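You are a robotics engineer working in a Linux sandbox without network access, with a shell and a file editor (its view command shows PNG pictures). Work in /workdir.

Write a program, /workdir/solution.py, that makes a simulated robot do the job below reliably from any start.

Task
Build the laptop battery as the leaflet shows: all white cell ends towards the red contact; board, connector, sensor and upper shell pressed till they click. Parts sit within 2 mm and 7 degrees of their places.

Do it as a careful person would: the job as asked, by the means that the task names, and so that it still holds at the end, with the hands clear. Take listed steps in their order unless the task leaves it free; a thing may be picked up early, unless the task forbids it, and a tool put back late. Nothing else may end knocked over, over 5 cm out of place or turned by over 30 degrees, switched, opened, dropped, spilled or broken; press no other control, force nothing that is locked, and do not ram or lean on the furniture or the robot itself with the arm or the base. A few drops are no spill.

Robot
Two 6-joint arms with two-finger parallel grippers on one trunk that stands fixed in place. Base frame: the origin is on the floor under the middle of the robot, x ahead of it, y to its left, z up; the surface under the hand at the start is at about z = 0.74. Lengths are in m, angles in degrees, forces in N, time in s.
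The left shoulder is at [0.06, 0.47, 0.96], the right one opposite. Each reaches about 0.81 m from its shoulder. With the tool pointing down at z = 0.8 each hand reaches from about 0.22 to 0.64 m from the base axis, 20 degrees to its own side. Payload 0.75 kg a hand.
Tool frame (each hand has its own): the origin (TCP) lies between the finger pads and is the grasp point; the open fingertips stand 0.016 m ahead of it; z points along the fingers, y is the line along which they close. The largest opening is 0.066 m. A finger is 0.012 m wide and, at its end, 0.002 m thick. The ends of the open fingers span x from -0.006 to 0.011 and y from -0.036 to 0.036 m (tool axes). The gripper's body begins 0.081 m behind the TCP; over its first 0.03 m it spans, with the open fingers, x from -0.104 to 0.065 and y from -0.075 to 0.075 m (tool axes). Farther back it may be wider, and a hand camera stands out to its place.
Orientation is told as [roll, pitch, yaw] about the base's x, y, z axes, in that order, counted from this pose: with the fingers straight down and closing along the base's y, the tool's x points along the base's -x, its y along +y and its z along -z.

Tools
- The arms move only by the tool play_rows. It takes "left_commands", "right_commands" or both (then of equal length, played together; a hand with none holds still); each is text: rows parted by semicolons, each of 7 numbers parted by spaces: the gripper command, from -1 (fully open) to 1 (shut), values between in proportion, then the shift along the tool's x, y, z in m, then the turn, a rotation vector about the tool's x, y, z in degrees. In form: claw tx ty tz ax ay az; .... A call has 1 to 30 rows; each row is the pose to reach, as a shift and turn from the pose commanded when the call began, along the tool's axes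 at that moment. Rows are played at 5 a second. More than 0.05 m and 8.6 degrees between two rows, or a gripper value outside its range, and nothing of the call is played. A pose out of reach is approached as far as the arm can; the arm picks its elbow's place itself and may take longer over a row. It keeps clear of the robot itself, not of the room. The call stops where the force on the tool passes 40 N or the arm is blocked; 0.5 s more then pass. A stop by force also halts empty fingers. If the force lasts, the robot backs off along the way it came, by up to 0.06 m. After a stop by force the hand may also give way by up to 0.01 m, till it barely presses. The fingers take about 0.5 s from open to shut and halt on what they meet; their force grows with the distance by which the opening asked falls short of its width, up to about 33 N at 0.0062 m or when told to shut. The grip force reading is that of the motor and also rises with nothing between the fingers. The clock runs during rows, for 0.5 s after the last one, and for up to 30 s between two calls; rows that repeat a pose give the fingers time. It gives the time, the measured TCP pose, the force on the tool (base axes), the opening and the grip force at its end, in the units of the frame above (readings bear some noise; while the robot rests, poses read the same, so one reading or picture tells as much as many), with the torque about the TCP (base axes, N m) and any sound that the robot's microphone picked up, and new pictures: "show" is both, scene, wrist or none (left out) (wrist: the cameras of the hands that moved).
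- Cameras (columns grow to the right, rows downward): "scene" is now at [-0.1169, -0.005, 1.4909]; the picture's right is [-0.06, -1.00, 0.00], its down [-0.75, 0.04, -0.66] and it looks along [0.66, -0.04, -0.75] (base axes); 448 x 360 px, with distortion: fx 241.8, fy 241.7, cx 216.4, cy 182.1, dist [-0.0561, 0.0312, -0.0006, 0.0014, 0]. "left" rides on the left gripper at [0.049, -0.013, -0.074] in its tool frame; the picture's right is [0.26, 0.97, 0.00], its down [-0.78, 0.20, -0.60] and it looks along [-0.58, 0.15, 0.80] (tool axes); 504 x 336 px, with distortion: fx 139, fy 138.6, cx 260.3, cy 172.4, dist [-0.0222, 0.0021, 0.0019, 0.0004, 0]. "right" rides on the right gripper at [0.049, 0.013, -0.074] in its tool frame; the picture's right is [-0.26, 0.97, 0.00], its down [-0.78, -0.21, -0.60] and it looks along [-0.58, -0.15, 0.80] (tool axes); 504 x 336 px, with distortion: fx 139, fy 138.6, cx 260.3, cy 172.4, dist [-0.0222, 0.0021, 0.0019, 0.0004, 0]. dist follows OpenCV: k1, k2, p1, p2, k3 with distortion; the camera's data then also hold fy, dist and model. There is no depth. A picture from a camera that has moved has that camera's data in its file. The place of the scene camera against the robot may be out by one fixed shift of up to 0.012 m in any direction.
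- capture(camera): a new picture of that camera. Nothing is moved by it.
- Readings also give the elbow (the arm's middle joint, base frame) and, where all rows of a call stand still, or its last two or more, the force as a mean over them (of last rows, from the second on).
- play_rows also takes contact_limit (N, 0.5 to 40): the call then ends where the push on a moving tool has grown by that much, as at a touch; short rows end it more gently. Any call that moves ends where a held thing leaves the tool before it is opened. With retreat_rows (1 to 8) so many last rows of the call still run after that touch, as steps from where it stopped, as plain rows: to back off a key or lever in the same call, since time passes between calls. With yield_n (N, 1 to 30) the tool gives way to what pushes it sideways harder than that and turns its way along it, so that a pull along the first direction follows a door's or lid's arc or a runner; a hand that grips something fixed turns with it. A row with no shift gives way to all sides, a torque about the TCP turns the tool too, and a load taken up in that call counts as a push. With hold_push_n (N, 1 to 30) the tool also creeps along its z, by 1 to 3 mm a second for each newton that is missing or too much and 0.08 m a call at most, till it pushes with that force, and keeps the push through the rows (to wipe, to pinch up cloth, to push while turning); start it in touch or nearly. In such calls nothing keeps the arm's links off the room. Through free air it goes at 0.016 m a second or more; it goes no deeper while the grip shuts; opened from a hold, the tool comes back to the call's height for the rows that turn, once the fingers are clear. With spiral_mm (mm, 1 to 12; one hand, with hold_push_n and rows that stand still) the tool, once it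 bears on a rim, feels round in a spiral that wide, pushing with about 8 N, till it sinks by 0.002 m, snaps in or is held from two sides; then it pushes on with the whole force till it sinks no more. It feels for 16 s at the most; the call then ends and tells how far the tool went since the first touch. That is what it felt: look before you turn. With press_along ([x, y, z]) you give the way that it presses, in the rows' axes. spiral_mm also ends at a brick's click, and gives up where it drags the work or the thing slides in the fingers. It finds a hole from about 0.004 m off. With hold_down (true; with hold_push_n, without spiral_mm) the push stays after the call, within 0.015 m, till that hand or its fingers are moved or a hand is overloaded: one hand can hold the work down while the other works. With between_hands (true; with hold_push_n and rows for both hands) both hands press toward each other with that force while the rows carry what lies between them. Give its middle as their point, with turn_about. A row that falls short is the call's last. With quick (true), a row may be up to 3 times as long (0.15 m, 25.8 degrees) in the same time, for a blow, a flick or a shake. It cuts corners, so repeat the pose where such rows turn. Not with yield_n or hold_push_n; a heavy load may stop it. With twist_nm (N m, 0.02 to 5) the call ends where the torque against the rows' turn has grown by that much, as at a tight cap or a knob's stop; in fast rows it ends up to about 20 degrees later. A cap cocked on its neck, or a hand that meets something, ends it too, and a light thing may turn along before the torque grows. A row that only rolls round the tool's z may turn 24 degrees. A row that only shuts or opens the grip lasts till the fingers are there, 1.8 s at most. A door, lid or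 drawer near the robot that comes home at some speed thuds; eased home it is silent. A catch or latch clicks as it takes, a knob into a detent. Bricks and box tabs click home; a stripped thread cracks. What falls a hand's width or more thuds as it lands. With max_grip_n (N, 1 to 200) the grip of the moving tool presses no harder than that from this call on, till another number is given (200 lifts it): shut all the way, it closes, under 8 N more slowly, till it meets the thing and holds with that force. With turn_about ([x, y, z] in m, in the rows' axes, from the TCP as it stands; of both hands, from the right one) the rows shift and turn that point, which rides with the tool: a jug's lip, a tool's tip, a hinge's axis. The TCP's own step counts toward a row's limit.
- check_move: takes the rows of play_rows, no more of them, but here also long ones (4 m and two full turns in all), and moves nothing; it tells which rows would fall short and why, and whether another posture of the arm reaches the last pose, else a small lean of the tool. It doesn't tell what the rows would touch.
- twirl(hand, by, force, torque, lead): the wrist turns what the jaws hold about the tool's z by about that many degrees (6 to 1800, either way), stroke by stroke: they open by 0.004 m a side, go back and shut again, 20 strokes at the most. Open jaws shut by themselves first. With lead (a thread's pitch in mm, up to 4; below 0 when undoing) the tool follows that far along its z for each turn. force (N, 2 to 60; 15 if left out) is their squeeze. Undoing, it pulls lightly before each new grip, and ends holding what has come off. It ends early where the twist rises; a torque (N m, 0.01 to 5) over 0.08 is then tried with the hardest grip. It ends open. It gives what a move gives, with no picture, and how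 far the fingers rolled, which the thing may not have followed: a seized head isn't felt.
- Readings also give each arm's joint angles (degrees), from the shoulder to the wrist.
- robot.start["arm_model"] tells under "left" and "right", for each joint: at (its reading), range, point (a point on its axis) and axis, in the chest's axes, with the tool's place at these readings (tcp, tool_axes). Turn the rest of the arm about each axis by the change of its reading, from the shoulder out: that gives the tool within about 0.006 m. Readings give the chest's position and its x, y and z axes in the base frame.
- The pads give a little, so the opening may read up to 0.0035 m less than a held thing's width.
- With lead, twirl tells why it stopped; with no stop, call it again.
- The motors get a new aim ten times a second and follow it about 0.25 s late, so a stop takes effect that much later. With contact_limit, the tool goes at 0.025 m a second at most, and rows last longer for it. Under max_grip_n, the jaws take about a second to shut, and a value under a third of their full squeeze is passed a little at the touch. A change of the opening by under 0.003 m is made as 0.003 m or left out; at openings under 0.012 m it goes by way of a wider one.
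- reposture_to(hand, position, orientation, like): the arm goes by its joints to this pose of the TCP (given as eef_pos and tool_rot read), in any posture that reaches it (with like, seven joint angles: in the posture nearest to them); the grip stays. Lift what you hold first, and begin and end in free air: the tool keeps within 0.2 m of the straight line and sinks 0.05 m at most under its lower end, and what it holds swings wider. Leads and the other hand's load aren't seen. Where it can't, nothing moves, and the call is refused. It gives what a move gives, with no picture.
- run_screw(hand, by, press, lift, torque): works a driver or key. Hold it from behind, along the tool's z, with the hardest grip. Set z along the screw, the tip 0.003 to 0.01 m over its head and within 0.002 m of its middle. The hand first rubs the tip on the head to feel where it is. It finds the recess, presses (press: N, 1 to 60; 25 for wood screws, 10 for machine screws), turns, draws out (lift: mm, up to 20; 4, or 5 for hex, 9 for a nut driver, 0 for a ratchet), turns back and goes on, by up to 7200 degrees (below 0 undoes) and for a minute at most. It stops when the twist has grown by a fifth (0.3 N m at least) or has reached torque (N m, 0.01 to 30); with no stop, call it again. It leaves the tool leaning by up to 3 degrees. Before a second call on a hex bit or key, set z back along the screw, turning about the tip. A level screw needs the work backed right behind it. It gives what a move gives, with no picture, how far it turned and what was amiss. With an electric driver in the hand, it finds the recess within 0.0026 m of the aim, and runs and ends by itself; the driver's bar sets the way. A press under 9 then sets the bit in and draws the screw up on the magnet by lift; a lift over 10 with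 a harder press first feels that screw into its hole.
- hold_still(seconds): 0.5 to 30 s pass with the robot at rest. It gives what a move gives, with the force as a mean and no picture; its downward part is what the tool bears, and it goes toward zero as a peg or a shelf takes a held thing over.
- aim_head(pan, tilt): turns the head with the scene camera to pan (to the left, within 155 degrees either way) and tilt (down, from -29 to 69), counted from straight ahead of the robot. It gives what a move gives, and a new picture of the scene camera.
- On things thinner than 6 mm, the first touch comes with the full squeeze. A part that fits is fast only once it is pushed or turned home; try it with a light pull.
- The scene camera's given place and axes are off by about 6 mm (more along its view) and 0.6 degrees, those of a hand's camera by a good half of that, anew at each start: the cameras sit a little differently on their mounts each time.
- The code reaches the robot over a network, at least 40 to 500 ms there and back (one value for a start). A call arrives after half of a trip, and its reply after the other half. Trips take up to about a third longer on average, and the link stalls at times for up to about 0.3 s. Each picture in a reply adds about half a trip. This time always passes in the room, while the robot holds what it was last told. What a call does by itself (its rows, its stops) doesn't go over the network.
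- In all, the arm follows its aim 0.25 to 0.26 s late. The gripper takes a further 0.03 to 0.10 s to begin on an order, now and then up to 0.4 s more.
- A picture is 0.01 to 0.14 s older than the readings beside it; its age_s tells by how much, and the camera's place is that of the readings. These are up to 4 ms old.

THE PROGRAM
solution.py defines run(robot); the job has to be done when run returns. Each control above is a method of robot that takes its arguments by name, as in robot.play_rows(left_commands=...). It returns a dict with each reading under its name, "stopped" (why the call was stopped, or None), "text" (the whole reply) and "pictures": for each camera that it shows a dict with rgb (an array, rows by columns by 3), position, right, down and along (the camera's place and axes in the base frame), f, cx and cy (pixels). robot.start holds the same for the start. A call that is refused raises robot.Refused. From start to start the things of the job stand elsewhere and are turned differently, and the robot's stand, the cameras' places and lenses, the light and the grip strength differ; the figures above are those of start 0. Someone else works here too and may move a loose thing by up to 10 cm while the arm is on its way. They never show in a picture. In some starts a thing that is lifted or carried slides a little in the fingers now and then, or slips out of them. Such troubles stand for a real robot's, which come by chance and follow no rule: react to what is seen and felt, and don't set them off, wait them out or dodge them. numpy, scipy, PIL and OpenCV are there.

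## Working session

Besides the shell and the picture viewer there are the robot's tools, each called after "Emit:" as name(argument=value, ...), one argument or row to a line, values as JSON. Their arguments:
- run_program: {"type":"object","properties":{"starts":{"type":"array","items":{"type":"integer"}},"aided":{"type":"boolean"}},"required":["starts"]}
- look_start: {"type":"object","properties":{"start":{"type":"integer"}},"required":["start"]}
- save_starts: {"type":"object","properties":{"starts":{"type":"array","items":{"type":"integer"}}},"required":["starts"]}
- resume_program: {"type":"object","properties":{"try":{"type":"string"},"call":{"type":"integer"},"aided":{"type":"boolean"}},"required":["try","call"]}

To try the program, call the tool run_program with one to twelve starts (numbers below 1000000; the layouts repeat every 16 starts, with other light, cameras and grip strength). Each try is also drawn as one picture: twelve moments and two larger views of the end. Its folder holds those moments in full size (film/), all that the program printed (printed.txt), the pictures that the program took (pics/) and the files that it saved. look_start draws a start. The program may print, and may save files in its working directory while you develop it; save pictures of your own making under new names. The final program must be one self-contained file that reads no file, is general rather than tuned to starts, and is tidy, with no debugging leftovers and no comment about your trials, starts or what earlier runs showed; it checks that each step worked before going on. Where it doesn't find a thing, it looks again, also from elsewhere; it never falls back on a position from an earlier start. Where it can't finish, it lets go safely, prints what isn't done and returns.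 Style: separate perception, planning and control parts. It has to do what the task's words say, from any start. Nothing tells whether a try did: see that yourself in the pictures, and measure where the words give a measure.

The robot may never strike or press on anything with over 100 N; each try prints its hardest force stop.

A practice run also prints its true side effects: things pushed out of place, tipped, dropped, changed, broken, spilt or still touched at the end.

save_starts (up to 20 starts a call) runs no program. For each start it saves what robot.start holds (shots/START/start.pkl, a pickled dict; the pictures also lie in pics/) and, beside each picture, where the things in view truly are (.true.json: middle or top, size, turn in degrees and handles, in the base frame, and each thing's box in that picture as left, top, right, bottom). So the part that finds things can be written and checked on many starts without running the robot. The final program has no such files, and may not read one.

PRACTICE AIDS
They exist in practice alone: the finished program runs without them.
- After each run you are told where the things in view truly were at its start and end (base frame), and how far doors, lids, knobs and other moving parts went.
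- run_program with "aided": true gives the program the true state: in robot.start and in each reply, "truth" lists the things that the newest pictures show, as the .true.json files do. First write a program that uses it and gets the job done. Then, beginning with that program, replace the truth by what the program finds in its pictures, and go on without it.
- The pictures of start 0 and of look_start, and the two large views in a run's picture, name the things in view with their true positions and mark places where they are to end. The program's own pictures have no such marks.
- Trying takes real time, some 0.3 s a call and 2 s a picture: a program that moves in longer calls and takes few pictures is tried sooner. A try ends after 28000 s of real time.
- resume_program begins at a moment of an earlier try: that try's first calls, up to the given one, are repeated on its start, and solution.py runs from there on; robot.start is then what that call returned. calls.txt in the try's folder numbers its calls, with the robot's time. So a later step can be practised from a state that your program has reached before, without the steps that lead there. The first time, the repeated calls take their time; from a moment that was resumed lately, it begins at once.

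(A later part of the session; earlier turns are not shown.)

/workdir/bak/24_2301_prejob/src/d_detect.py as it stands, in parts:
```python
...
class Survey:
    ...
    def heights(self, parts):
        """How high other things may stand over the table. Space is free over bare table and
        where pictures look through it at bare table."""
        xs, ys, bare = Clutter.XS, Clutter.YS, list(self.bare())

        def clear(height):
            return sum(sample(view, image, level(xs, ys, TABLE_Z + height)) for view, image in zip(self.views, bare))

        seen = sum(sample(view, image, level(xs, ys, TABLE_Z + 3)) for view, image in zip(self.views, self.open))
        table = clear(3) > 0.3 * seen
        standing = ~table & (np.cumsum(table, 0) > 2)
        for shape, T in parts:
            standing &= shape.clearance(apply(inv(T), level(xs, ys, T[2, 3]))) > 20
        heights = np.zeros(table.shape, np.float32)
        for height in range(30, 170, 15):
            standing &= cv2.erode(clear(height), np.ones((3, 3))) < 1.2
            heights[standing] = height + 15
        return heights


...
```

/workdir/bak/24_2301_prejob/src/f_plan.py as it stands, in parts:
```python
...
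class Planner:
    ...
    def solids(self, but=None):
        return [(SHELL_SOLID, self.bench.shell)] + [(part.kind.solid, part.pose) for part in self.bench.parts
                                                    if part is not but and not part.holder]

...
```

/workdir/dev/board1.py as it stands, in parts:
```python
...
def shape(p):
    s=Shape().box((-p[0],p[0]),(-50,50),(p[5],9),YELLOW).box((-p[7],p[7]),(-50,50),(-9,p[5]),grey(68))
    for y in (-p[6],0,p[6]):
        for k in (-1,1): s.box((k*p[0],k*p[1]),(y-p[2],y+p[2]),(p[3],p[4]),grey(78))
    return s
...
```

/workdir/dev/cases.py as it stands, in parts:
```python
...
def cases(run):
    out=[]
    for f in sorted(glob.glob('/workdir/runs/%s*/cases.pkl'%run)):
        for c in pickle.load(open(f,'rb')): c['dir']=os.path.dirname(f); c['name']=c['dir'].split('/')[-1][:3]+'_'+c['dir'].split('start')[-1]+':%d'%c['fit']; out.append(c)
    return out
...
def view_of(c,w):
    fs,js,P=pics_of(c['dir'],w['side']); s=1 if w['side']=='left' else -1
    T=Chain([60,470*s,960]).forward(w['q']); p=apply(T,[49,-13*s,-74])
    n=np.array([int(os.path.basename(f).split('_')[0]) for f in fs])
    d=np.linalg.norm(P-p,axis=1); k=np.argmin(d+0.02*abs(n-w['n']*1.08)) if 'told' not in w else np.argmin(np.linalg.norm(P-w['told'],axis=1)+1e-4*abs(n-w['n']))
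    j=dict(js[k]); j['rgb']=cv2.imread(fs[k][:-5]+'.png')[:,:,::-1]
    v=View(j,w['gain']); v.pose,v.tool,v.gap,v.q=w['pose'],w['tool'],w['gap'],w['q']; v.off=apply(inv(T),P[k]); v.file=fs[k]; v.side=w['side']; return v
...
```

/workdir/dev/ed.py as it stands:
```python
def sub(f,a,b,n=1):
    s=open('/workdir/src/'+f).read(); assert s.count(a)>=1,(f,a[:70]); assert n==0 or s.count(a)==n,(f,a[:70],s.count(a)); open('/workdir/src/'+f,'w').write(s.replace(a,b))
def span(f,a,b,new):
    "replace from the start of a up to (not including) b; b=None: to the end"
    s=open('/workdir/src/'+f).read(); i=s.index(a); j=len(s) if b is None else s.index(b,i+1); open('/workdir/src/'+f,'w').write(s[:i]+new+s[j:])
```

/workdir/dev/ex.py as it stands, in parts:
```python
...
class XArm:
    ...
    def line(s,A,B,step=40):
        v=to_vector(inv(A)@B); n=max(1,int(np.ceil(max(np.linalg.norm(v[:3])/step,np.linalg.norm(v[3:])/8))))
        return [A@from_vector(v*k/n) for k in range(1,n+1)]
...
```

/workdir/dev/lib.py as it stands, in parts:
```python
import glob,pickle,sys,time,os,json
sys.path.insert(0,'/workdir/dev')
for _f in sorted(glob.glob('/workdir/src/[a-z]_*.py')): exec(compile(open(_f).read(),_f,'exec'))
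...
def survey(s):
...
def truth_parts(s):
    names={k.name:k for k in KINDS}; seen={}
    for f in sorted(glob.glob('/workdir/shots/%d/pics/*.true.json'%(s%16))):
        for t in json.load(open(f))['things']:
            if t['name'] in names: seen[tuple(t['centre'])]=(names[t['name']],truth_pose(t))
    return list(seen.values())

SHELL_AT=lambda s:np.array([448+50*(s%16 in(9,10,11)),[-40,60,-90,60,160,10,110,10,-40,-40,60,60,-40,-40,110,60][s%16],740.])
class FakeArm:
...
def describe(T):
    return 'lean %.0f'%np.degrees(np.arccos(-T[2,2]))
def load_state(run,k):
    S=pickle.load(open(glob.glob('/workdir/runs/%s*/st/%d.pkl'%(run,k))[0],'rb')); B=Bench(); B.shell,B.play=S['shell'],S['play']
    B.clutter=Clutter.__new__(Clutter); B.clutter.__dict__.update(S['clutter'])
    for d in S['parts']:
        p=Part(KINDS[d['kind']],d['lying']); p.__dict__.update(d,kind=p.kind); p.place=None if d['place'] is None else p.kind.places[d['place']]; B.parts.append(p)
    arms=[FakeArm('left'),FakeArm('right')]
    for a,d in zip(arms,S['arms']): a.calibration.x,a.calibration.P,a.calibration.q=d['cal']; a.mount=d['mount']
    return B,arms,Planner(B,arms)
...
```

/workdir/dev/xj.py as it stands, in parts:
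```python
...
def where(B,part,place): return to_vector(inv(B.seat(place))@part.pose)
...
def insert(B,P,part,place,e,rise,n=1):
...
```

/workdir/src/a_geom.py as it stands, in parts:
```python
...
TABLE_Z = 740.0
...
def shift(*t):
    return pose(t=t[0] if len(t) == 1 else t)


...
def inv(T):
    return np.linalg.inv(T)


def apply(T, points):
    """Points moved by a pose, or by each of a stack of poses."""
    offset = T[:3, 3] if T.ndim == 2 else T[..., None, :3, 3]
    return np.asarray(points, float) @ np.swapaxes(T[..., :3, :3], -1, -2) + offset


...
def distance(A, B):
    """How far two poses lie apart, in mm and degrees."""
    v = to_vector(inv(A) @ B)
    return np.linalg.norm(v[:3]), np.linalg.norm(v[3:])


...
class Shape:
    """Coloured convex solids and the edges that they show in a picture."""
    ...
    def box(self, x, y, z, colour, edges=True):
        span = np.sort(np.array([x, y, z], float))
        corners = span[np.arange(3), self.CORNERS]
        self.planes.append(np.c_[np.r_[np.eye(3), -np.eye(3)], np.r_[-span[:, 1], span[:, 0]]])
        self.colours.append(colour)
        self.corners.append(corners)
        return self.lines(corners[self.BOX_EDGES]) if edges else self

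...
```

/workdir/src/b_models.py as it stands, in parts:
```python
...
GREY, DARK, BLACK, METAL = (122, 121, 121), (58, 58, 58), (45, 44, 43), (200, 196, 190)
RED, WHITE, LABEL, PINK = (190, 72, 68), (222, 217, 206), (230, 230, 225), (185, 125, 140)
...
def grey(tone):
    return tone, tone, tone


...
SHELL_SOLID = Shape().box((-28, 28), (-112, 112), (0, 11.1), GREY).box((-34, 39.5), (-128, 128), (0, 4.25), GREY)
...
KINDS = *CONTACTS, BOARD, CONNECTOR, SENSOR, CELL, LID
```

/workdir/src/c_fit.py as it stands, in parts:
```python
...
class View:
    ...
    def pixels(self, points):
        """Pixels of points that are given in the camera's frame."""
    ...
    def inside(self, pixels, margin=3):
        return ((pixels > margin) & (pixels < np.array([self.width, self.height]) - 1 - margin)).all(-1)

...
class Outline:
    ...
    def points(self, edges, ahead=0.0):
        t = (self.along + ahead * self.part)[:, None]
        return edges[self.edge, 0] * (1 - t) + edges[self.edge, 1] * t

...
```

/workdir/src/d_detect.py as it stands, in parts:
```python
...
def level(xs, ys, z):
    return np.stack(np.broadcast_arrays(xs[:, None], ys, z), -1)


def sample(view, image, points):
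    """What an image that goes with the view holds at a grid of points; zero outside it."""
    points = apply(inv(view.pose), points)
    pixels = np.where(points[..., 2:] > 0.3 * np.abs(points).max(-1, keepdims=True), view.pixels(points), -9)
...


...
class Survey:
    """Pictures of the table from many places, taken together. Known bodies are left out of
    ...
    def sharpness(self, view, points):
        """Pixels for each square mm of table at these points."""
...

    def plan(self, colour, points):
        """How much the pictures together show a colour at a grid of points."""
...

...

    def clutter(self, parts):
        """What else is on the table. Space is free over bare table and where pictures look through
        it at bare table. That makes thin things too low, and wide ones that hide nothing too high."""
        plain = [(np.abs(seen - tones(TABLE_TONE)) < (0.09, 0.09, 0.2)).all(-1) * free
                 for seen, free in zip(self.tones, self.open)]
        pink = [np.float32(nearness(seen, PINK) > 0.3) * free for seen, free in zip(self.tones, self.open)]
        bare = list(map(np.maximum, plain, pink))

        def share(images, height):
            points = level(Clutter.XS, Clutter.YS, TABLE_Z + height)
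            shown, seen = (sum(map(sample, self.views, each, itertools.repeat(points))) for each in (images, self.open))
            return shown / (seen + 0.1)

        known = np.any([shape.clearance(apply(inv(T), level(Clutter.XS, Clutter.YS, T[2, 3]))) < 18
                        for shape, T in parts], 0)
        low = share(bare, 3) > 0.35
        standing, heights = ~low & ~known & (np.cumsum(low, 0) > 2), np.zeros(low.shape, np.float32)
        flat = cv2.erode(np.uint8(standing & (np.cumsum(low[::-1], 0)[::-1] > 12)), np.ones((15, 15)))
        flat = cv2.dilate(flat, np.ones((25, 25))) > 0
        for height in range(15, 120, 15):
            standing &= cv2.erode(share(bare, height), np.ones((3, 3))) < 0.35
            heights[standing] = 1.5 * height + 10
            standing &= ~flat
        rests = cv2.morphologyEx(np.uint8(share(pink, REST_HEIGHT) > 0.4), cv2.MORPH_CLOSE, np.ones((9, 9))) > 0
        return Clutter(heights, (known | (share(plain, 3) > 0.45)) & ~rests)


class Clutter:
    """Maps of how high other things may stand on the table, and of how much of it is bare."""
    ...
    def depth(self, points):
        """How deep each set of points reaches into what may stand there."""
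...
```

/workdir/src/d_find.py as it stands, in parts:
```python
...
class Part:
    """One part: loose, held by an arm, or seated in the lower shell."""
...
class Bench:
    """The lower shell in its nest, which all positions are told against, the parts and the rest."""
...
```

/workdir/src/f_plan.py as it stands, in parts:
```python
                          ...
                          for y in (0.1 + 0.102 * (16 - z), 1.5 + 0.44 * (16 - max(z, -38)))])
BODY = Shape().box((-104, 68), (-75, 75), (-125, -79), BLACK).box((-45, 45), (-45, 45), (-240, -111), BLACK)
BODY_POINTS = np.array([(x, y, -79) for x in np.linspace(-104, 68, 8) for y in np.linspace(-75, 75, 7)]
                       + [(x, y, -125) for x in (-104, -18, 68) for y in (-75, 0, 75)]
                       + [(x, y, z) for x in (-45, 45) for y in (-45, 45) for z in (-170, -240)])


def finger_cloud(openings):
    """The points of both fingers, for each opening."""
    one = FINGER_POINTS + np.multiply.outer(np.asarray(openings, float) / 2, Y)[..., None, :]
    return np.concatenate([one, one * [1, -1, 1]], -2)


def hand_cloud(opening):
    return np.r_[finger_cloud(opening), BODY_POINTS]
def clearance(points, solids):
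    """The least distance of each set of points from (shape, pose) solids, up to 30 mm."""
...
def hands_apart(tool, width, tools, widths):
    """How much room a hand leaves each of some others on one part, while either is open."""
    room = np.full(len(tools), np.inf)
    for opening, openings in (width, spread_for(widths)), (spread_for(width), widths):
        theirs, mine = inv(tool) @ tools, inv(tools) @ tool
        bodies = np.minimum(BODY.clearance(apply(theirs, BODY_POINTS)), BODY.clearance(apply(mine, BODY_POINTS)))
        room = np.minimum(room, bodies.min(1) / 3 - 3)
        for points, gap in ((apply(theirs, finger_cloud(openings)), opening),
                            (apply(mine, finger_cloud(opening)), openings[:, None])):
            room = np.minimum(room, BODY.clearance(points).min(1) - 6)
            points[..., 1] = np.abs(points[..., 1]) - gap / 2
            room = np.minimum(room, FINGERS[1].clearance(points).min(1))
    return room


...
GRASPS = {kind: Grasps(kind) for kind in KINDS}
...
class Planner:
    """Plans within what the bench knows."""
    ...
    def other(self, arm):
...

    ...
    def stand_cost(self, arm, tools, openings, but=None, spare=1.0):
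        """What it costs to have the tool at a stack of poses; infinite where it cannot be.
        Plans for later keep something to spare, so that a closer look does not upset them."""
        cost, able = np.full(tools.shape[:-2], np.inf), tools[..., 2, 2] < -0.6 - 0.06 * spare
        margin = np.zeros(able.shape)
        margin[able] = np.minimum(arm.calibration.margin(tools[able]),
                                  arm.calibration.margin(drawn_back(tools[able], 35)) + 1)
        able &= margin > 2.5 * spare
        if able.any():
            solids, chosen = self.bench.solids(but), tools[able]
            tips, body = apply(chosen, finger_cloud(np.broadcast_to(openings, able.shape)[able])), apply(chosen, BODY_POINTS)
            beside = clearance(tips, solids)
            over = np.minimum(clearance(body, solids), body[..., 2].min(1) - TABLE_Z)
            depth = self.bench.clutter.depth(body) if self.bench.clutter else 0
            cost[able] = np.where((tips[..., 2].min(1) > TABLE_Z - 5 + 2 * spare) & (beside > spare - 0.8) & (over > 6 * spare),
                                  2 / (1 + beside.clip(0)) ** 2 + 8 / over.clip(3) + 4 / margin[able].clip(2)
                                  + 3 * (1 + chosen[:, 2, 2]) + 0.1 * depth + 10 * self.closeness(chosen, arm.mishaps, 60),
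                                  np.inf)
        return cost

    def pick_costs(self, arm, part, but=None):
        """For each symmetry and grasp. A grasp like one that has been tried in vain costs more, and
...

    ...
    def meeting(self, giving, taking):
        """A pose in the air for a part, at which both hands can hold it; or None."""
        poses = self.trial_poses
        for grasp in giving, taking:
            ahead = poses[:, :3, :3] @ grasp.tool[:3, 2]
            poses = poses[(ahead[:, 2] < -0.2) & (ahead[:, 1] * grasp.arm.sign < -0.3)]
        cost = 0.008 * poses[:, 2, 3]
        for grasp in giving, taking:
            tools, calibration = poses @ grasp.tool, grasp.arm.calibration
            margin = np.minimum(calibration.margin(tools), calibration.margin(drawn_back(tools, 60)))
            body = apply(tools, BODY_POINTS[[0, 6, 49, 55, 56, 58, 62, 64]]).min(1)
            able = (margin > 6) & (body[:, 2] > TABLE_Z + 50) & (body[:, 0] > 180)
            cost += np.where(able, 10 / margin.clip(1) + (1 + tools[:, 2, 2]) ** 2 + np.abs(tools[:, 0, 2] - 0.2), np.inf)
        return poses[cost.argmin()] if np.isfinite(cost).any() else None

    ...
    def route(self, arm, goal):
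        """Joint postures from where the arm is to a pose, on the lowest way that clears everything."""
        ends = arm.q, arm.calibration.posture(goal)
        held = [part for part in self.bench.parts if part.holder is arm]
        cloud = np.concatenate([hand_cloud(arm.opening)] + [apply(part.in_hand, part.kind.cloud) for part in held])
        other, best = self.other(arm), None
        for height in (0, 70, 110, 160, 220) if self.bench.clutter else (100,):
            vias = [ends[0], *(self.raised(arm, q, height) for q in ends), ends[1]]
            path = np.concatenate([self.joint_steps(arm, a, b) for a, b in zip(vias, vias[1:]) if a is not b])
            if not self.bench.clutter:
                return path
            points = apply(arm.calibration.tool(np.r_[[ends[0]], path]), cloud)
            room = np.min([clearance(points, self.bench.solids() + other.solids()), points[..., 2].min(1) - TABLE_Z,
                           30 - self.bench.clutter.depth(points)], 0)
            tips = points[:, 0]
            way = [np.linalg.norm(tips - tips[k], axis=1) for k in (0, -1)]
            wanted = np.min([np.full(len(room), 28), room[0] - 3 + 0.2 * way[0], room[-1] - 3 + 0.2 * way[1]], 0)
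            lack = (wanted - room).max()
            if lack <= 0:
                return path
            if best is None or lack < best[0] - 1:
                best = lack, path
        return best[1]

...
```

View /workdir/v/a.png

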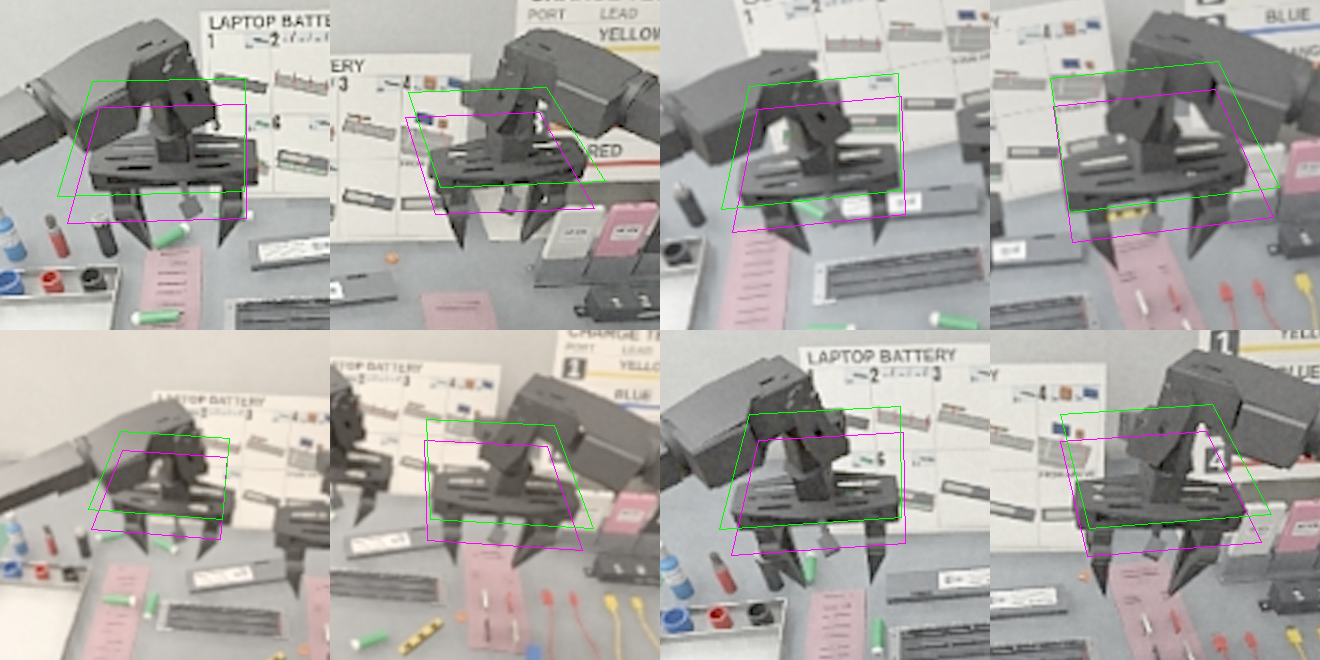

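```bash
cd /workdir && cat > dev/t_carve.py <<'E'
from cases import *
xs,ys,zs=np.arange(-130,100,3.),np.arange(-90,91,3.),np.arange(-200,-50,3.)
G=np.stack(np.meshgrid(xs,ys,zs,indexing='ij'),-1); P=G.reshape(-1,3)
res={}
for side in('left','right'):
    bright=np.zeros(len(P)); n=np.zeros(len(P)); cnt=0
    for run in('016','017','019'):
        for c in cases(run):
            if c['tag']!='offered' or c['views'][-1]['side']==side: continue
            v=view_of(c,c['views'][-1]); T=min((c['T']@t for t in KINDS[c['kind']].twins),key=lambda T:distance(T,c['start'])[1])@inv(c['in_hand'])
            p=apply(inv(v.pose)@T,P); px=v.pixels(p); ok=(p[:,2]>15)&v.inside(px)&(np.hypot(p[:,0],p[:,1])<2.2*p[:,2])
            g=cv2.erode(v.rgb.max(2),np.ones((3,3))); u=px[ok].round().astype(int)
            b=g[u[:,1].clip(0,335),u[:,0].clip(0,503)]>112
            bright[ok]+=b; n[ok]+=1; cnt+=1
    print(side,cnt); res[side]=(bright.reshape(G.shape[:3]),n.reshape(G.shape[:3]))
pickle.dump(res,open('/tmp/carve.pkl','wb'))
b=res['left'][0]+res['right'][0][:,::-1]; n=res['left'][1]+res['right'][1][:,::-1]
occ=1-(b/(n+1)*8).clip(0,1); ims=[]
for z in(-62,-71,-80,-86,-95,-104,-113,-125,-140,-155,-170,-190):
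    k=np.abs(zs-z).argmin(); im=cv2.resize((255-occ[:,:,k]*255).astype(np.uint8),None,fx=4,fy=4,interpolation=cv2.INTER_NEAREST); im=cv2.cvtColor(im,cv2.COLOR_GRAY2BGR)
    for x in range(-120,100,20): cv2.line(im,(0,int((x+131.5)/3*4)),(6 if x else 400,int((x+131.5)/3*4)),(0,0,255)); cv2.putText(im,str(x),(7,int((x+131.5)/3*4)+4),0,.3,(0,0,255))
    for y in range(-80,81,20): cv2.line(im,(int((y+91.5)/3*4),0),(int((y+91.5)/3*4),6 if y else 400),(0,0,255))
    cv2.putText(im,'z%d'%zs[k],(170,20),0,.5,(255,0,0)); ims.append(im)
cv2.imwrite('/workdir/v/a.png',np.vstack([np.hstack(ims[:6]),np.hstack(ims[6:])]))
E
dev/py dev/t_carve.py
```

```text
left 136
right 125
```

View /workdir/v/a.png

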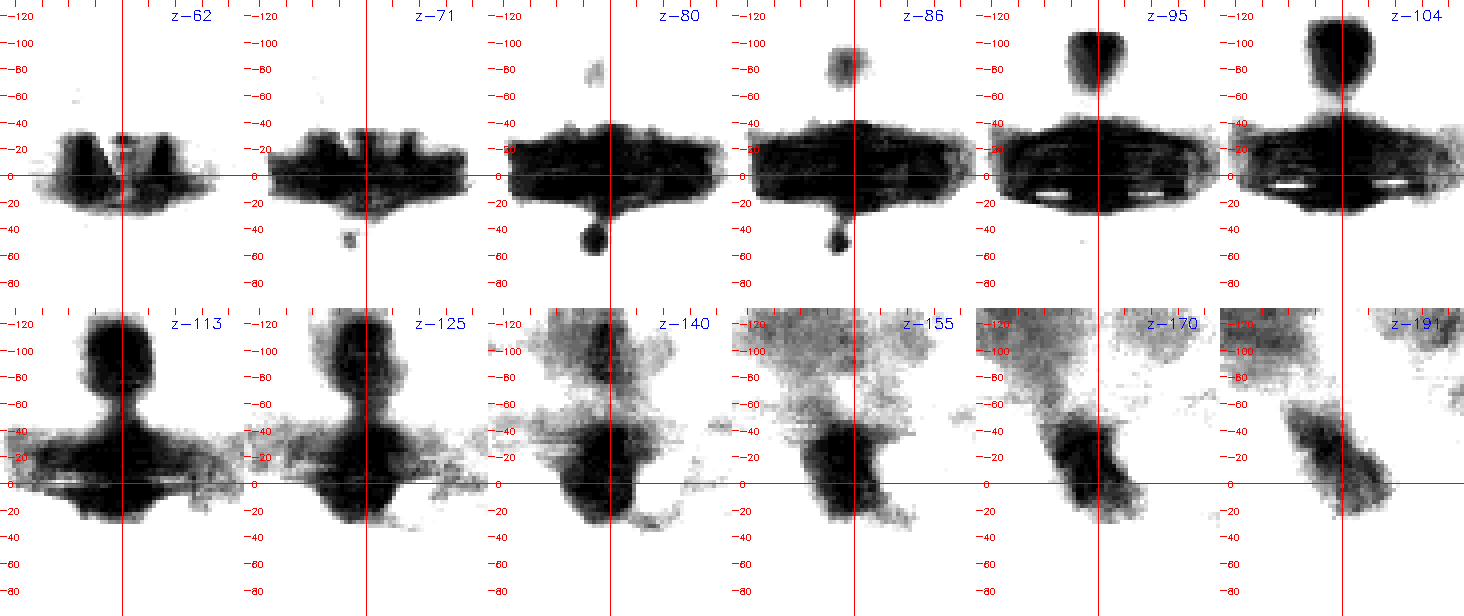

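```bash
cd /workdir && python3 - <<'E'
import sys; sys.path.insert(0,'dev')
from ed import *
span('f_plan.py','BODY = Shape()','def finger_cloud','''BODY = Shape().box((-104, 68), (-75, 75), (-125, -79), BLACK).box((-45, 45), (-45, 45), (-240, -111), BLACK)
BODY_CORNERS = np.array([(x, y, -79) for x in np.linspace(-104, 68, 8) for y in np.linspace(-75, 75, 7)]
                        + [(x, y, -125) for x in (-104, -18, 68) for y in (-75, 0, 75)]
                        + [(x, y, z) for x in (-45, 45) for y in (-45, 45) for z in (-170, -240)])
BODY_POINTS = np.array([*itertools.product((-34, -3, 28), np.linspace(-76, 76, 7), [-77]),
                        *itertools.product((-34, 28), (-76, -38, 38, 76), [-108]),
                        *itertools.product((42, 64), (-25, 0, 25), [-66]), (64, -25, -92), (64, 25, -92),
                        *itertools.product((-62, -85), (-24, 0, 24), [-82]),
                        *itertools.product([-118], (-24, 0, 24), (-98, -135)),
                        *itertools.product((-42, 42), (-42, 0, 42), (-170, -240))])


''')
sub('f_plan.py','bodies = np.minimum(BODY.clearance(apply(theirs, BODY_POINTS)), BODY.clearance(apply(mine, BODY_POINTS)))','bodies = np.minimum(BODY.clearance(apply(theirs, BODY_CORNERS)), BODY.clearance(apply(mine, BODY_CORNERS)))')
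sub('f_plan.py','BODY_POINTS[[0, 6, 49, 55, 56, 58, 62, 64]]','BODY_CORNERS[[0, 6, 49, 55, 56, 58, 62, 64]]')
span('f_plan.py','''            room = np.min([clearance(points, self.bench.solids() + other''','''            if lack <= 0:''','''            solid = np.minimum(clearance(points, self.bench.solids() + other.solids()), points[..., 2].min(1) - TABLE_Z)
            way, lack = [np.linalg.norm(points[:, 0] - points[k, 0], axis=1) for k in (0, -1)], 0
            for weight, room in (3, solid), (1, 30 - self.bench.clutter.depth(points)):
                wanted = np.minimum(room[0] + 0.2 * way[0], room[-1] + 0.2 * way[1]).clip(max=31) - 3
                lack += weight * (wanted - room).clip(0).max()
''')
E
grep -n "BODY" src/*.py | cut -c1-170; cat dev/ed.py; for l in $(seq 0 15); do for r in $(ls -d runs/01[679]_start* | sort -r); do s=${r##*start}; if [ $((s%16)) = $l ] && [ -f $r/st/0.pkl ]; then echo -n "$(basename $r) "; break; fi; done; done
```

```text
src/f_plan.py:8:BODY = Shape().box((-104, 68), (-75, 75), (-125, -79), BLACK).box((-45, 45), (-45, 45), (-240, -111), BLACK)
src/f_plan.py:9:BODY_CORNERS = np.array([(x, y, -79) for x in np.linspace(-104, 68, 8) for y in np.linspace(-75, 75, 7)]
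src/f_plan.py:12:BODY_POINTS = np.array([*itertools.product((-34, -3, 28), np.linspace(-76, 76, 7), [-77]),
src/f_plan.py:27:    return np.r_[finger_cloud(opening), BODY_POINTS]
src/f_plan.py:67:        bodies = np.minimum(BODY.clearance(apply(theirs, BODY_CORNERS)), BODY.clearance(apply(mine, BODY_CORNERS)))
src/f_plan.py:71:            room = np.minimum(room, BODY.clearance(points).min(1) - 6)
src/f_plan.py:188:            tips, body = apply(chosen, finger_cloud(np.broadcast_to(openings, able.shape)[able])), apply(chosen, BODY_POINTS)
src/f_plan.py:310:            body = apply(tools, BODY_CORNERS[[0, 6, 49, 55, 56, 58, 62, 64]]).min(1)
src/g_arm.py:37:        return fingers(self.tool, self.gap) + [(BODY, self.tool)]
def sub(f,a,b,n=1):
    s=open('/workdir/src/'+f).read(); assert s.count(a)>=1,(f,a[:70]); assert n==0 or s.count(a)==n,(f,a[:70],s.count(a)); open('/workdir/src/'+f,'w').write(s.replace(a,b))
def span(f,a,b,new):
    "replace from the start of a up to (not including) b; b=None: to the end"
    s=open('/workdir/src/'+f).read(); i=s.index(a); j=len(s) if b is None else s.index(b,i+1); open('/workdir/src/'+f,'w').write(s[:i]+new+s[j:])
019_start80 019_start81 019_start82 019_start83 017_start68 019_start85 019_start86 019_start87 017_start72 019_start89 019_start90 019_start91 017_start76 019_start93 017_start78 019_start95 
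```

```bash
cd /workdir && cat > dev/t_depth.py <<'E'
from lib import *
RUNS='019_start80 019_start81 019_start82 019_start83 017_start68 019_start85 019_start86 019_start87 017_start72 019_start89 019_start90 019_start91 017_start76 019_start93 017_start78 019_start95'.split()
if __name__=='__main__' or 1:
  for l,run in enumerate(RUNS):
    if len(sys.argv)>1 and str(l) not in sys.argv[1:]: continue
    B,arms,P=load_state(run,0); out=[]
    for p in B.parts:
        G=GRASPS[p.kind]; cs=np.array([P.pick_costs(a,p) for a in arms]); a,s,k=np.unravel_index(cs.argmin(),cs.shape)
        T=p.lying@G.spun[s,k]; dep=B.clutter.depth(apply(T,BODY_POINTS)[None])[0]
        if dep>0 or cs.min()>6: out.append('%s(%.0f,%.0f) %s c%.1f d%.0f %s'%(p.kind.name.split()[-1],*p.lying[:2,3],'LR'[a],cs.min(),dep,describe(T)))
    print(l,' | '.join(out))
E
dev/py dev/t_depth.py
```

```text
0 cell(656,89) L c8.1 d0 lean 36
1 board(598,-128) L cinf d0 lean 90 | cell(656,173) L c7.4 d0 lean 31
2 board(518,-406) R c4.1 d26 lean 10 | cell(620,-36) R c8.9 d0 lean 31 | cell(658,151) L c7.9 d56 lean 22
3 board(637,-138) L cinf d240 lean 90 | shell(583,42) L c4.8 d29 lean 20
4 contact(448,-85) R c2.3 d16 lean 10 | board(499,-163) R c5.8 d52 lean 0
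5 cell(651,289) L c4.1 d29 lean 10
6 sensor(500,-178) R c3.4 d30 lean 0 | cell(617,338) L c3.2 d24 lean 10 | shell(546,112) L c7.7 d68 lean 0
7 cell(622,203) L c2.4 d11 lean 22 | shell(598,-8) L cinf d114 lean 40
8 contact(408,-258) R c0.6 d1 lean 10 | contact(478,-300) R c0.5 d1 lean 10 | board(292,-277) R c2.3 d11 lean 10 | cell(609,215) L c5.9 d52 lean 10
9 cell(645,166) L c10.2 d63 lean 31 | shell(648,-61) L cinf d78 lean 40
10 shell(623,60) L cinf d78 lean 40
11 cell(707,327) L c9.7 d59 lean 22
12 cell(678,181) L c10.5 d68 lean 28
13 
14 board(506,-233) R c7.8 d74 lean 0 | shell(578,105) L c8.9 d68 lean 0
15 board(482,-273) R c2.5 d3 lean 20 | cell(591,320) L c2.0 d12 lean 10
```

```bash
cd /workdir && ls -d runs/012* | tr '\n' ' '; sed -n '/^class Survey/,/def find/p' src/d_detect.py; sed -n '/^def level/,/^$/p;/^def sample/,/^$/p;/^def tones/,/^$/p' src/*.py
```

```text
runs/012_start16 runs/012_start17 runs/012_start18 runs/012_start19 runs/012_start20 runs/012_start21 runs/012_start22 runs/012_start23 runs/012_start24 runs/012_start25 runs/012_start26 runs/012_start27 class Survey:
    """Pictures of the table from many places, taken together. Known bodies are left out of
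    account; those of the backdrop may have something lying on them."""

    STEP = 2.5
    XS, YS = np.arange(200, 800, STEP), np.arange(-600, 600, STEP)

    def __init__(self, views, known, backdrop=()):
        self.views, self.known, self.backdrop = views, known, list(backdrop)
        self.open = [self.open_pixels(view, view.hand + known) for view in views]
        self.tones = [tones(view.rgb) for view in views]
        self.on_rest = cv2.blur(np.float32(self.plan(PINK, level(self.XS, self.YS, TABLE_Z + 6)) > 0.25), (17, 17))

    @staticmethod
    def open_pixels(view, bodies):
        """1 where a picture shows none of the bodies."""
        grid = np.stack(np.meshgrid(np.arange(1, view.width, 3), np.arange(1, view.height, 3)), -1)
        free = np.isinf(cast(bodies, view.pose[:3, 3], view.rays(grid))[0]).reshape(grid.shape[:2])
        return cv2.resize(cv2.erode(np.float32(free), np.ones((3, 3))), (view.width, view.height))

    def sharpness(self, view, points):
        """Pixels for each square mm of table at these points."""
        rays = points - view.pose[:3, 3]
        return view.lens[0, 0] ** 2 * np.abs(rays[..., 2]) / np.linalg.norm(rays, axis=-1) ** 3

    def plan(self, colour, points):
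        """How much the pictures together show a colour at a grid of points."""
        total, weight = 0.0, 0.01
        for view, seen, free in zip(self.views, self.tones, self.open):
            trust = np.minimum(self.sharpness(view, points), 0.15) * sample(view, free, points)
            total, weight = total + trust * sample(view, nearness(seen, colour), points), weight + trust
        return np.float32(total / weight)

    def marks(self, mark, count, liking):
        """The likeliest places of a mark, as poses, and how much each is on a rest."""
        points, half = level(self.XS, self.YS, TABLE_Z + mark.height), np.array([mark.width, mark.length]) / 2
        plan, yaws, scores = self.plan(mark.colour, points), np.arange(0, 180, 6), []
        span = np.arange(-int(half[1] / self.STEP) - 8, int(half[1] / self.STEP) + 9) * self.STEP
        for yaw in yaws:
            local = apply(turn(Z, -yaw), level(span, span, 0.0))[..., :2]

            def mean(centre, size):
                box = np.clip(0.5 - (np.abs(local - centre) - size).max(-1) / self.STEP, 0, 1)
                return cv2.filter2D(plan, -1, np.float32(box / box.sum()))

            flanks = [mean(side * (half + 7) * axis, np.where(axis, 3, half)) for axis in np.eye(2) for side in (-1, 1)]
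            scores.append(mean(0, half) - 0.5 * np.max(flanks, 0) - 0.6 * np.mean(flanks, 0))
        best, yaw = np.max(scores, 0), yaws[np.argmax(scores, 0)]
        best *= np.exp(3 * liking(points, self.on_rest))
        for _ in range(count):
            cell = np.unravel_index(best.argmax(), best.shape)
            spot = shift(points[cell]) @ turn(Z, yaw[cell])
            yield spot, float(self.on_rest[cell])
            best[(np.abs(apply(inv(spot), points)[..., :2]) < half * (1, 1.5) + (6, 0)).all(-1)] = -1

    def judge(self, kind, mark, spot, grounds):
        """The share of the pictures' tones that a part at a spot explains at best, and its pose."""
        point = spot[None, None, :3, 3]
        worth = [float((self.sharpness(view, point) * sample(view, free, point))[0, 0])
                 for view, free in zip(self.views, self.open)]
        views = [self.views[k] for k in np.argsort(worth)[::-1][:3] if worth[k] > 0]
        best = -1.0, spot
        for rest, ground in itertools.product(mark.rests, grounds):
            T = spot @ rest @ shift(np.negative(mark.middle))
            T[2, 3] = TABLE_Z + ground + np.abs(T[2, :3]) @ kind.half
            shares = [likeness(view, (kind.shape, T), view.hand + self.known + self.backdrop, 6) for view in views]
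            shares = [share[1] for share in shares if share]
            if shares and np.median(shares) > best[0]:
                best = np.median(shares), T
        return best

    def find(self, kind, mark, count, liking):
def level(xs, ys, z):
    return np.stack(np.broadcast_arrays(xs[:, None], ys, z), -1)

def sample(view, image, points):
    """What an image that goes with the view holds at a grid of points; zero outside it."""
    points = apply(inv(view.pose), points)
    pixels = np.where(points[..., 2:] > 0.3 * np.abs(points).max(-1, keepdims=True), view.pixels(points), -9)
    return cv2.remap(image, pixels.astype(np.float32), None, cv2.INTER_LINEAR)

def tones(rgb):
    """Two colour ratios and, with less weight, the brightness."""
    logs = np.log(np.asarray(rgb, np.float32) + 12)
    return np.stack([logs[..., 0] - logs[..., 1], logs[..., 2] - logs[..., 1], 0.8 * logs.mean(-1)], -1)
```

```bash
cd /workdir && cat > dev/t_cl2.py <<'E'
# raw carve, shown as dots over the pictures
from lib import *
rows=[]
for s in map(int,sys.argv[1:]):
    D,views,S=survey(s); tp=truth_parts(s); F=D['shell']@shift(-SHELL_AT(s))
    solids=[(k.solid,F@T) for k,T in tp]+[(SHELL_SOLID,D['shell'])]
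    sv=Survey(views+[S],[(SHELL_SOLID,D['shell'])]); C=sv.clutter(solids)
    H=RAW[0] if 'RAW' in globals() else C.heights
    a=cv2.resize(S.rgb.clip(0,255).astype(np.uint8)[130:250,90:400,::-1],None,fx=2.4,fy=2.4,interpolation=cv2.INTER_CUBIC)
    H=H[::-1,::-1][10:70]; h=cv2.applyColorMap((H*2).clip(0,255).astype(np.uint8),cv2.COLORMAP_JET); z=4
    h=cv2.resize(h,None,fx=z,fy=z,interpolation=cv2.INTER_NEAREST)
    px=lambda p:(int((597-p[1])/6*z),int((737-p[0])/6*z))
    for k,T in tp: cv2.polylines(h,[np.array([px(c) for c in apply(F@T,k.half*[(1,1,0),(1,-1,0),(-1,-1,0),(-1,1,0)])])],True,(255,255,255),1)
    for x in range(400,800,100): cv2.putText(h,str(x),(2,px((x,0))[1]),0,.4,(255,255,255))
    for y in range(-500,600,100): cv2.putText(h,str(y),(px((0,y))[0],h.shape[0]-4),0,.4,(255,255,255))
    bar=cv2.applyColorMap(np.tile(np.arange(800)*255//800,(a.shape[0]-h.shape[0],1)).astype(np.uint8),cv2.COLORMAP_JET)
    for v in range(0,128,20): cv2.putText(bar,str(v),(v*2*800//255,20),0,.5,(0,0,0))
    rows.append(np.hstack([a,np.vstack([h,bar])]))
cv2.imwrite('/workdir/v/a.png',np.vstack(rows))
E
cp src/d_detect.py /tmp/d_detect.keep
python3 - <<'E'
import sys; sys.path.insert(0,'/workdir/dev')
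from ed import *
sub('d_detect.py','range(15, 120, 15)','range(10, 130, 8)')
sub('d_detect.py','heights[standing] = 1.5 * height + 10','heights[standing] = height\n            globals()["RAW"] = [heights]')
E
dev/py dev/t_cl2.py 18 19 22 25; cp /tmp/d_detect.keep src/d_detect.py
```

```text
(no output)
```

View /workdir/v/a.png

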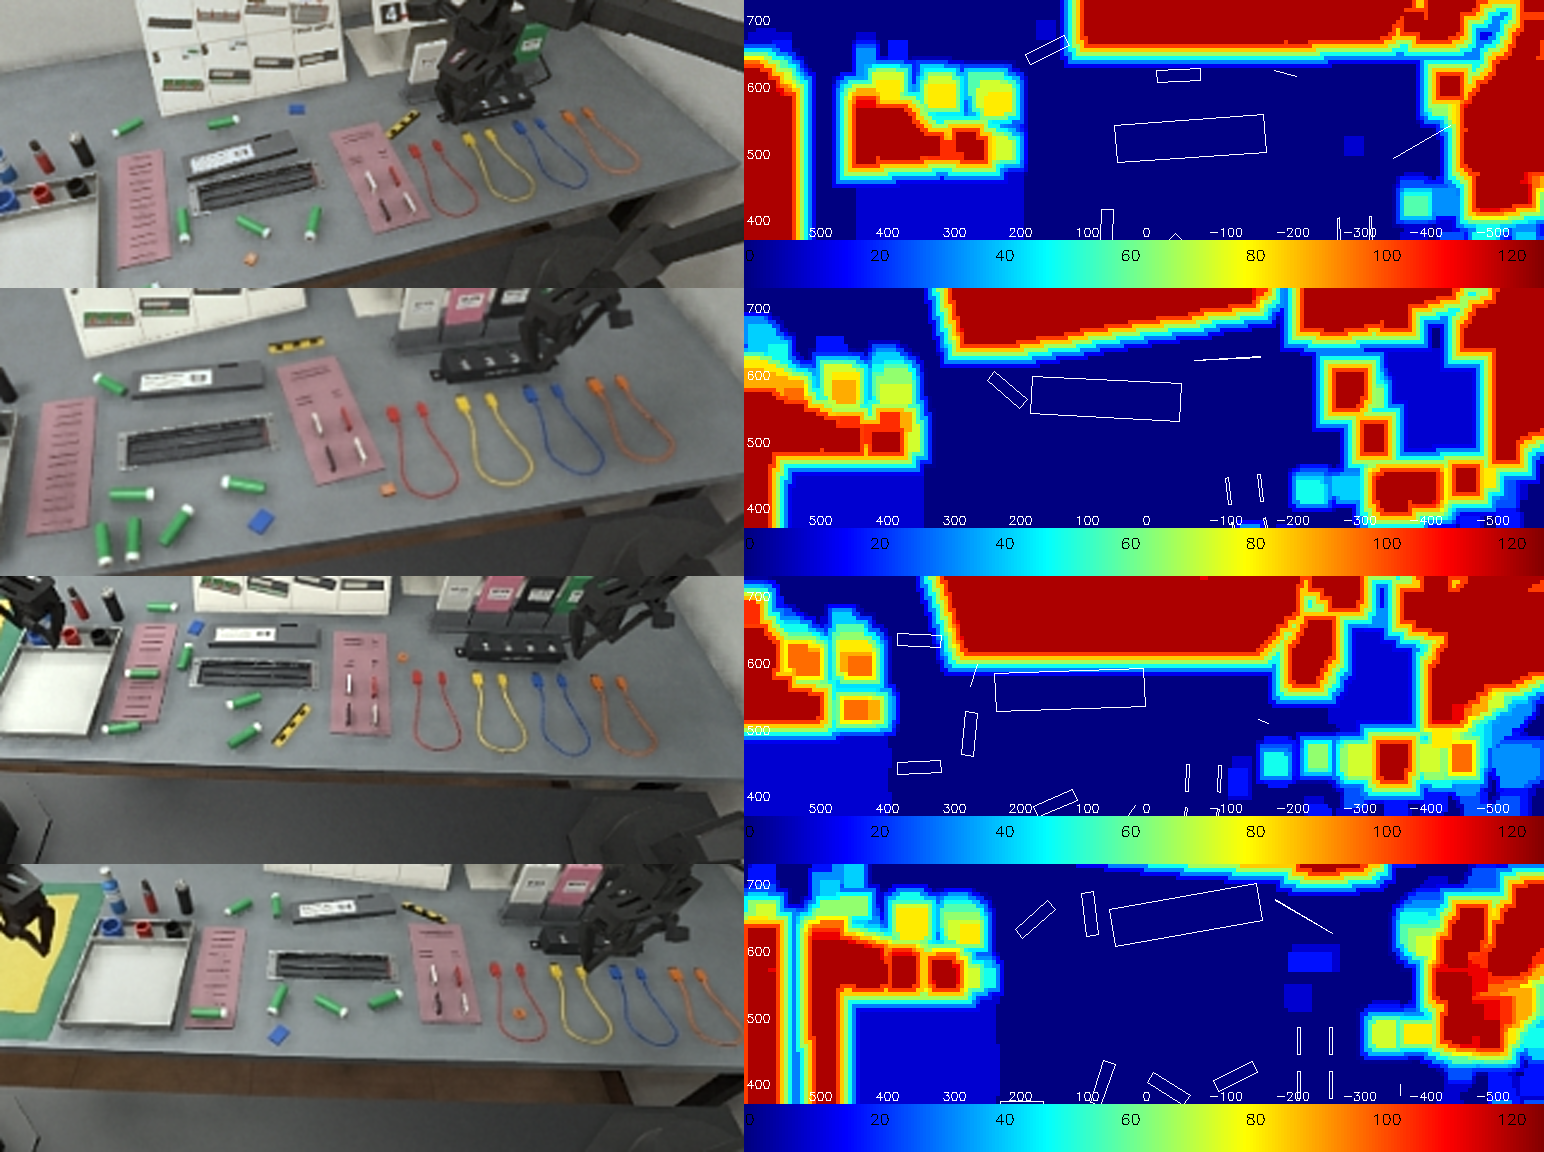

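```bash
cd /workdir && cat > dev/t_kit.py <<'E'
# true clearance of planned picks to the kit's tall things
from lib import *
def kit(sv):
    xs,ys=np.arange(540,720,2.),np.arange(150,700,2.)
    pl=lambda c,h:cv2.blur(sv.plan(c,level(xs,ys,TABLE_Z+h)),(7,7))
    r=pl(RED,20)*pl(RED,40); k=np.unravel_index(r.argmax(),r.shape); brush=np.array([xs[k[0]],ys[k[1]]])
    b=pl(grey(50),20)*pl(grey(50),45); b[np.hypot(xs[:,None]-brush[0],ys[None]-brush[1]+80)>35]=0; k=np.unravel_index(b.argmax(),b.shape); tube=np.array([xs[k[0]],ys[k[1]]])
    return [(tube,14,68),(brush,9,78),(2*brush-tube,15,95)]
def true_room(T,K):
    g=np.array([*itertools.product(np.linspace(-34,28,8),np.linspace(-76,76,20),[-79]),*itertools.product((42,52,62),np.linspace(-24,24,6),[-66]),*itertools.product((-62,-75,-85,-100),np.linspace(-22,22,5),[-85]),*BODY_POINTS,*finger_cloud(28)])
    p=apply(T,g); return min(np.maximum(np.hypot(*(p[:,:2]-c).T)-r,p[:,2]-TABLE_Z-h).min() for c,r,h in K)
for s in map(int,sys.argv[1:]):
    D,views,S=survey(s); tp=truth_parts(s); F=D['shell']@shift(-SHELL_AT(s))
    B=Bench(); B.shell=D['shell']; B.parts=[Part(k,F@T) for k,T in tp]
    sv=Survey(views+[S],[(SHELL_SOLID,D['shell'])]); B.clutter=sv.clutter(B.solids()); K=kit(sv)
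    arms=[FakeArm('left'),FakeArm('right')]; P=Planner(B,arms); out=[]
    for p in B.parts:
        if min(np.linalg.norm(p.lying[:2,3]-c) for c,r,h in K)>190: continue
        G=GRASPS[p.kind]; cs=P.pick_costs(arms[0],p); Ts=(p.lying@G.spun).reshape(-1,4,4); cs=cs.ravel(); o=np.argsort(cs)[:400]; o=o[np.isfinite(cs[o])]
        if not len(o): out.append('%s none'%p.kind.name); continue
        rooms=np.array([true_room(Ts[k],K) for k in o]); dep=B.clutter.depth(apply(Ts[o],BODY_POINTS)); j=rooms.argmax()
        if rooms[0]<25: out.append('%s(%.0f,%.0f) c%.1f d%.0f room %.0f [best room %.0f c%.1f d%.0f]'%(p.kind.name.split()[-1],*p.lying[:2,3],cs[o[0]],dep[0],rooms[0],rooms[j],cs[o[j]],dep[j]))
    print(s%16,[c.tolist() for c,r,h in K[:2]],' | '.join(out))
E
dev/py dev/t_kit.py 16 17 18 19 20 21 22 23 24 25 26 27
python3 - <<'E'
import sys; sys.path.insert(0,'/workdir/dev')
from ed import *
sub('d_detect.py','range(15, 120, 15)','range(10, 130, 8)')
sub('d_detect.py','heights[standing] = 1.5 * height + 10','heights[standing] = height + 8')
sub('f_plan.py','0.1 * depth','0.2 * depth')
E
echo; dev/py dev/t_kit.py 16 17 18 19 20 21 22 23 24 25 26 27
```

```text
0 [[596.0, 284.0], [588.0, 352.0]] 
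1 [[590.0, 376.0], [584.0, 446.0]] 
2 [[592.0, 228.0], [592.0, 300.0]] cell(662,142) c8.8 d65 room -8 [best room 20 c10.8 d51]
3 [[590.0, 382.0], [586.0, 452.0]] 
4 [[588.0, 488.0], [588.0, 562.0]] 
5 [[582.0, 326.0], [580.0, 400.0]] cell(645,280) c3.9 d29 room 24 [best room 31 c6.9 d33]
6 [[612.0, 436.0], [608.0, 506.0]] 
7 [[596.0, 328.0], [588.0, 400.0]] 
8 [[584.0, 282.0], [582.0, 352.0]] cell(610,218) c5.2 d41 room 22 [best room 35 c14.1 d55]
9 [[664.0, 274.0], [646.0, 348.0]] 
10 [[656.0, 380.0], [648.0, 450.0]] 
11 [[648.0, 378.0], [638.0, 446.0]] cell(704,324) c7.9 d46 room 7 [best room 23 c15.9 d78]

0 [[596.0, 284.0], [588.0, 352.0]] 
1 [[590.0, 376.0], [584.0, 446.0]] 
2 [[592.0, 228.0], [592.0, 300.0]] cell(662,142) c6.0 d19 room 1 [best room 20 c9.4 d18]
3 [[590.0, 382.0], [586.0, 452.0]] 
4 [[588.0, 488.0], [588.0, 562.0]] 
5 [[582.0, 326.0], [580.0, 400.0]] cell(645,280) c0.9 d0 room 10 [best room 31 c3.7 d0]
6 [[612.0, 436.0], [608.0, 506.0]] 
7 [[596.0, 328.0], [588.0, 400.0]] 
8 [[584.0, 282.0], [582.0, 352.0]] cell(610,218) c0.6 d0 room 13 [best room 35 c8.6 d0]
9 [[664.0, 274.0], [646.0, 348.0]] 
10 [[656.0, 380.0], [648.0, 450.0]] 
11 [[648.0, 378.0], [638.0, 446.0]] cell(704,324) c5.9 d14 room 9 [best room 23 c8.5 d2]
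```

```bash
cd /workdir && python3 - <<'E'
import sys; sys.path.insert(0,'/workdir/dev')
from ed import *
span('d_detect.py','        for height in range(10, 130, 8):','        rests = ','''        for height in range(10, 130, 8):
            standing &= cv2.erode(share(bare, height), np.ones((3, 3))) < 0.35
            heights[standing & self.agree(level(Clutter.XS, Clutter.YS, TABLE_Z + height))] = height
            standing &= ~flat
''')
sub('d_detect.py','    def clutter(self, parts):','''    def agree(self, points):
        """Where most pictures show the same tone at or beside a grid of points, as they do on a surface."""
        lows, highs, kernel = [], [], np.ones((3, 3))
        for view, seen, free in zip(self.views, self.tones, self.open):
            shown = cv2.erode(sample(view, free, points), kernel)[..., None] > 0.5
            shown &= self.sharpness(view, points)[..., None] > 0.02
            there = sample(view, seen, points)
            lows.append(np.where(shown, cv2.erode(there, kernel), -9))
            highs.append(np.where(shown, cv2.dilate(there, kernel), 9))
        return (np.sort(lows, 0)[-2] - np.sort(highs, 0)[1] < (0.05, 0.05, 0.1)).all(-1) if not globals().get("NOAGREE") else True

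    def clutter(self, parts):''')
sub('d_detect.py','        rests = ','        globals()["RAW"] = [heights]\n        rests = ')
E
dev/py dev/t_cl2.py 18 19 22 25
```

```text
(no output)
```

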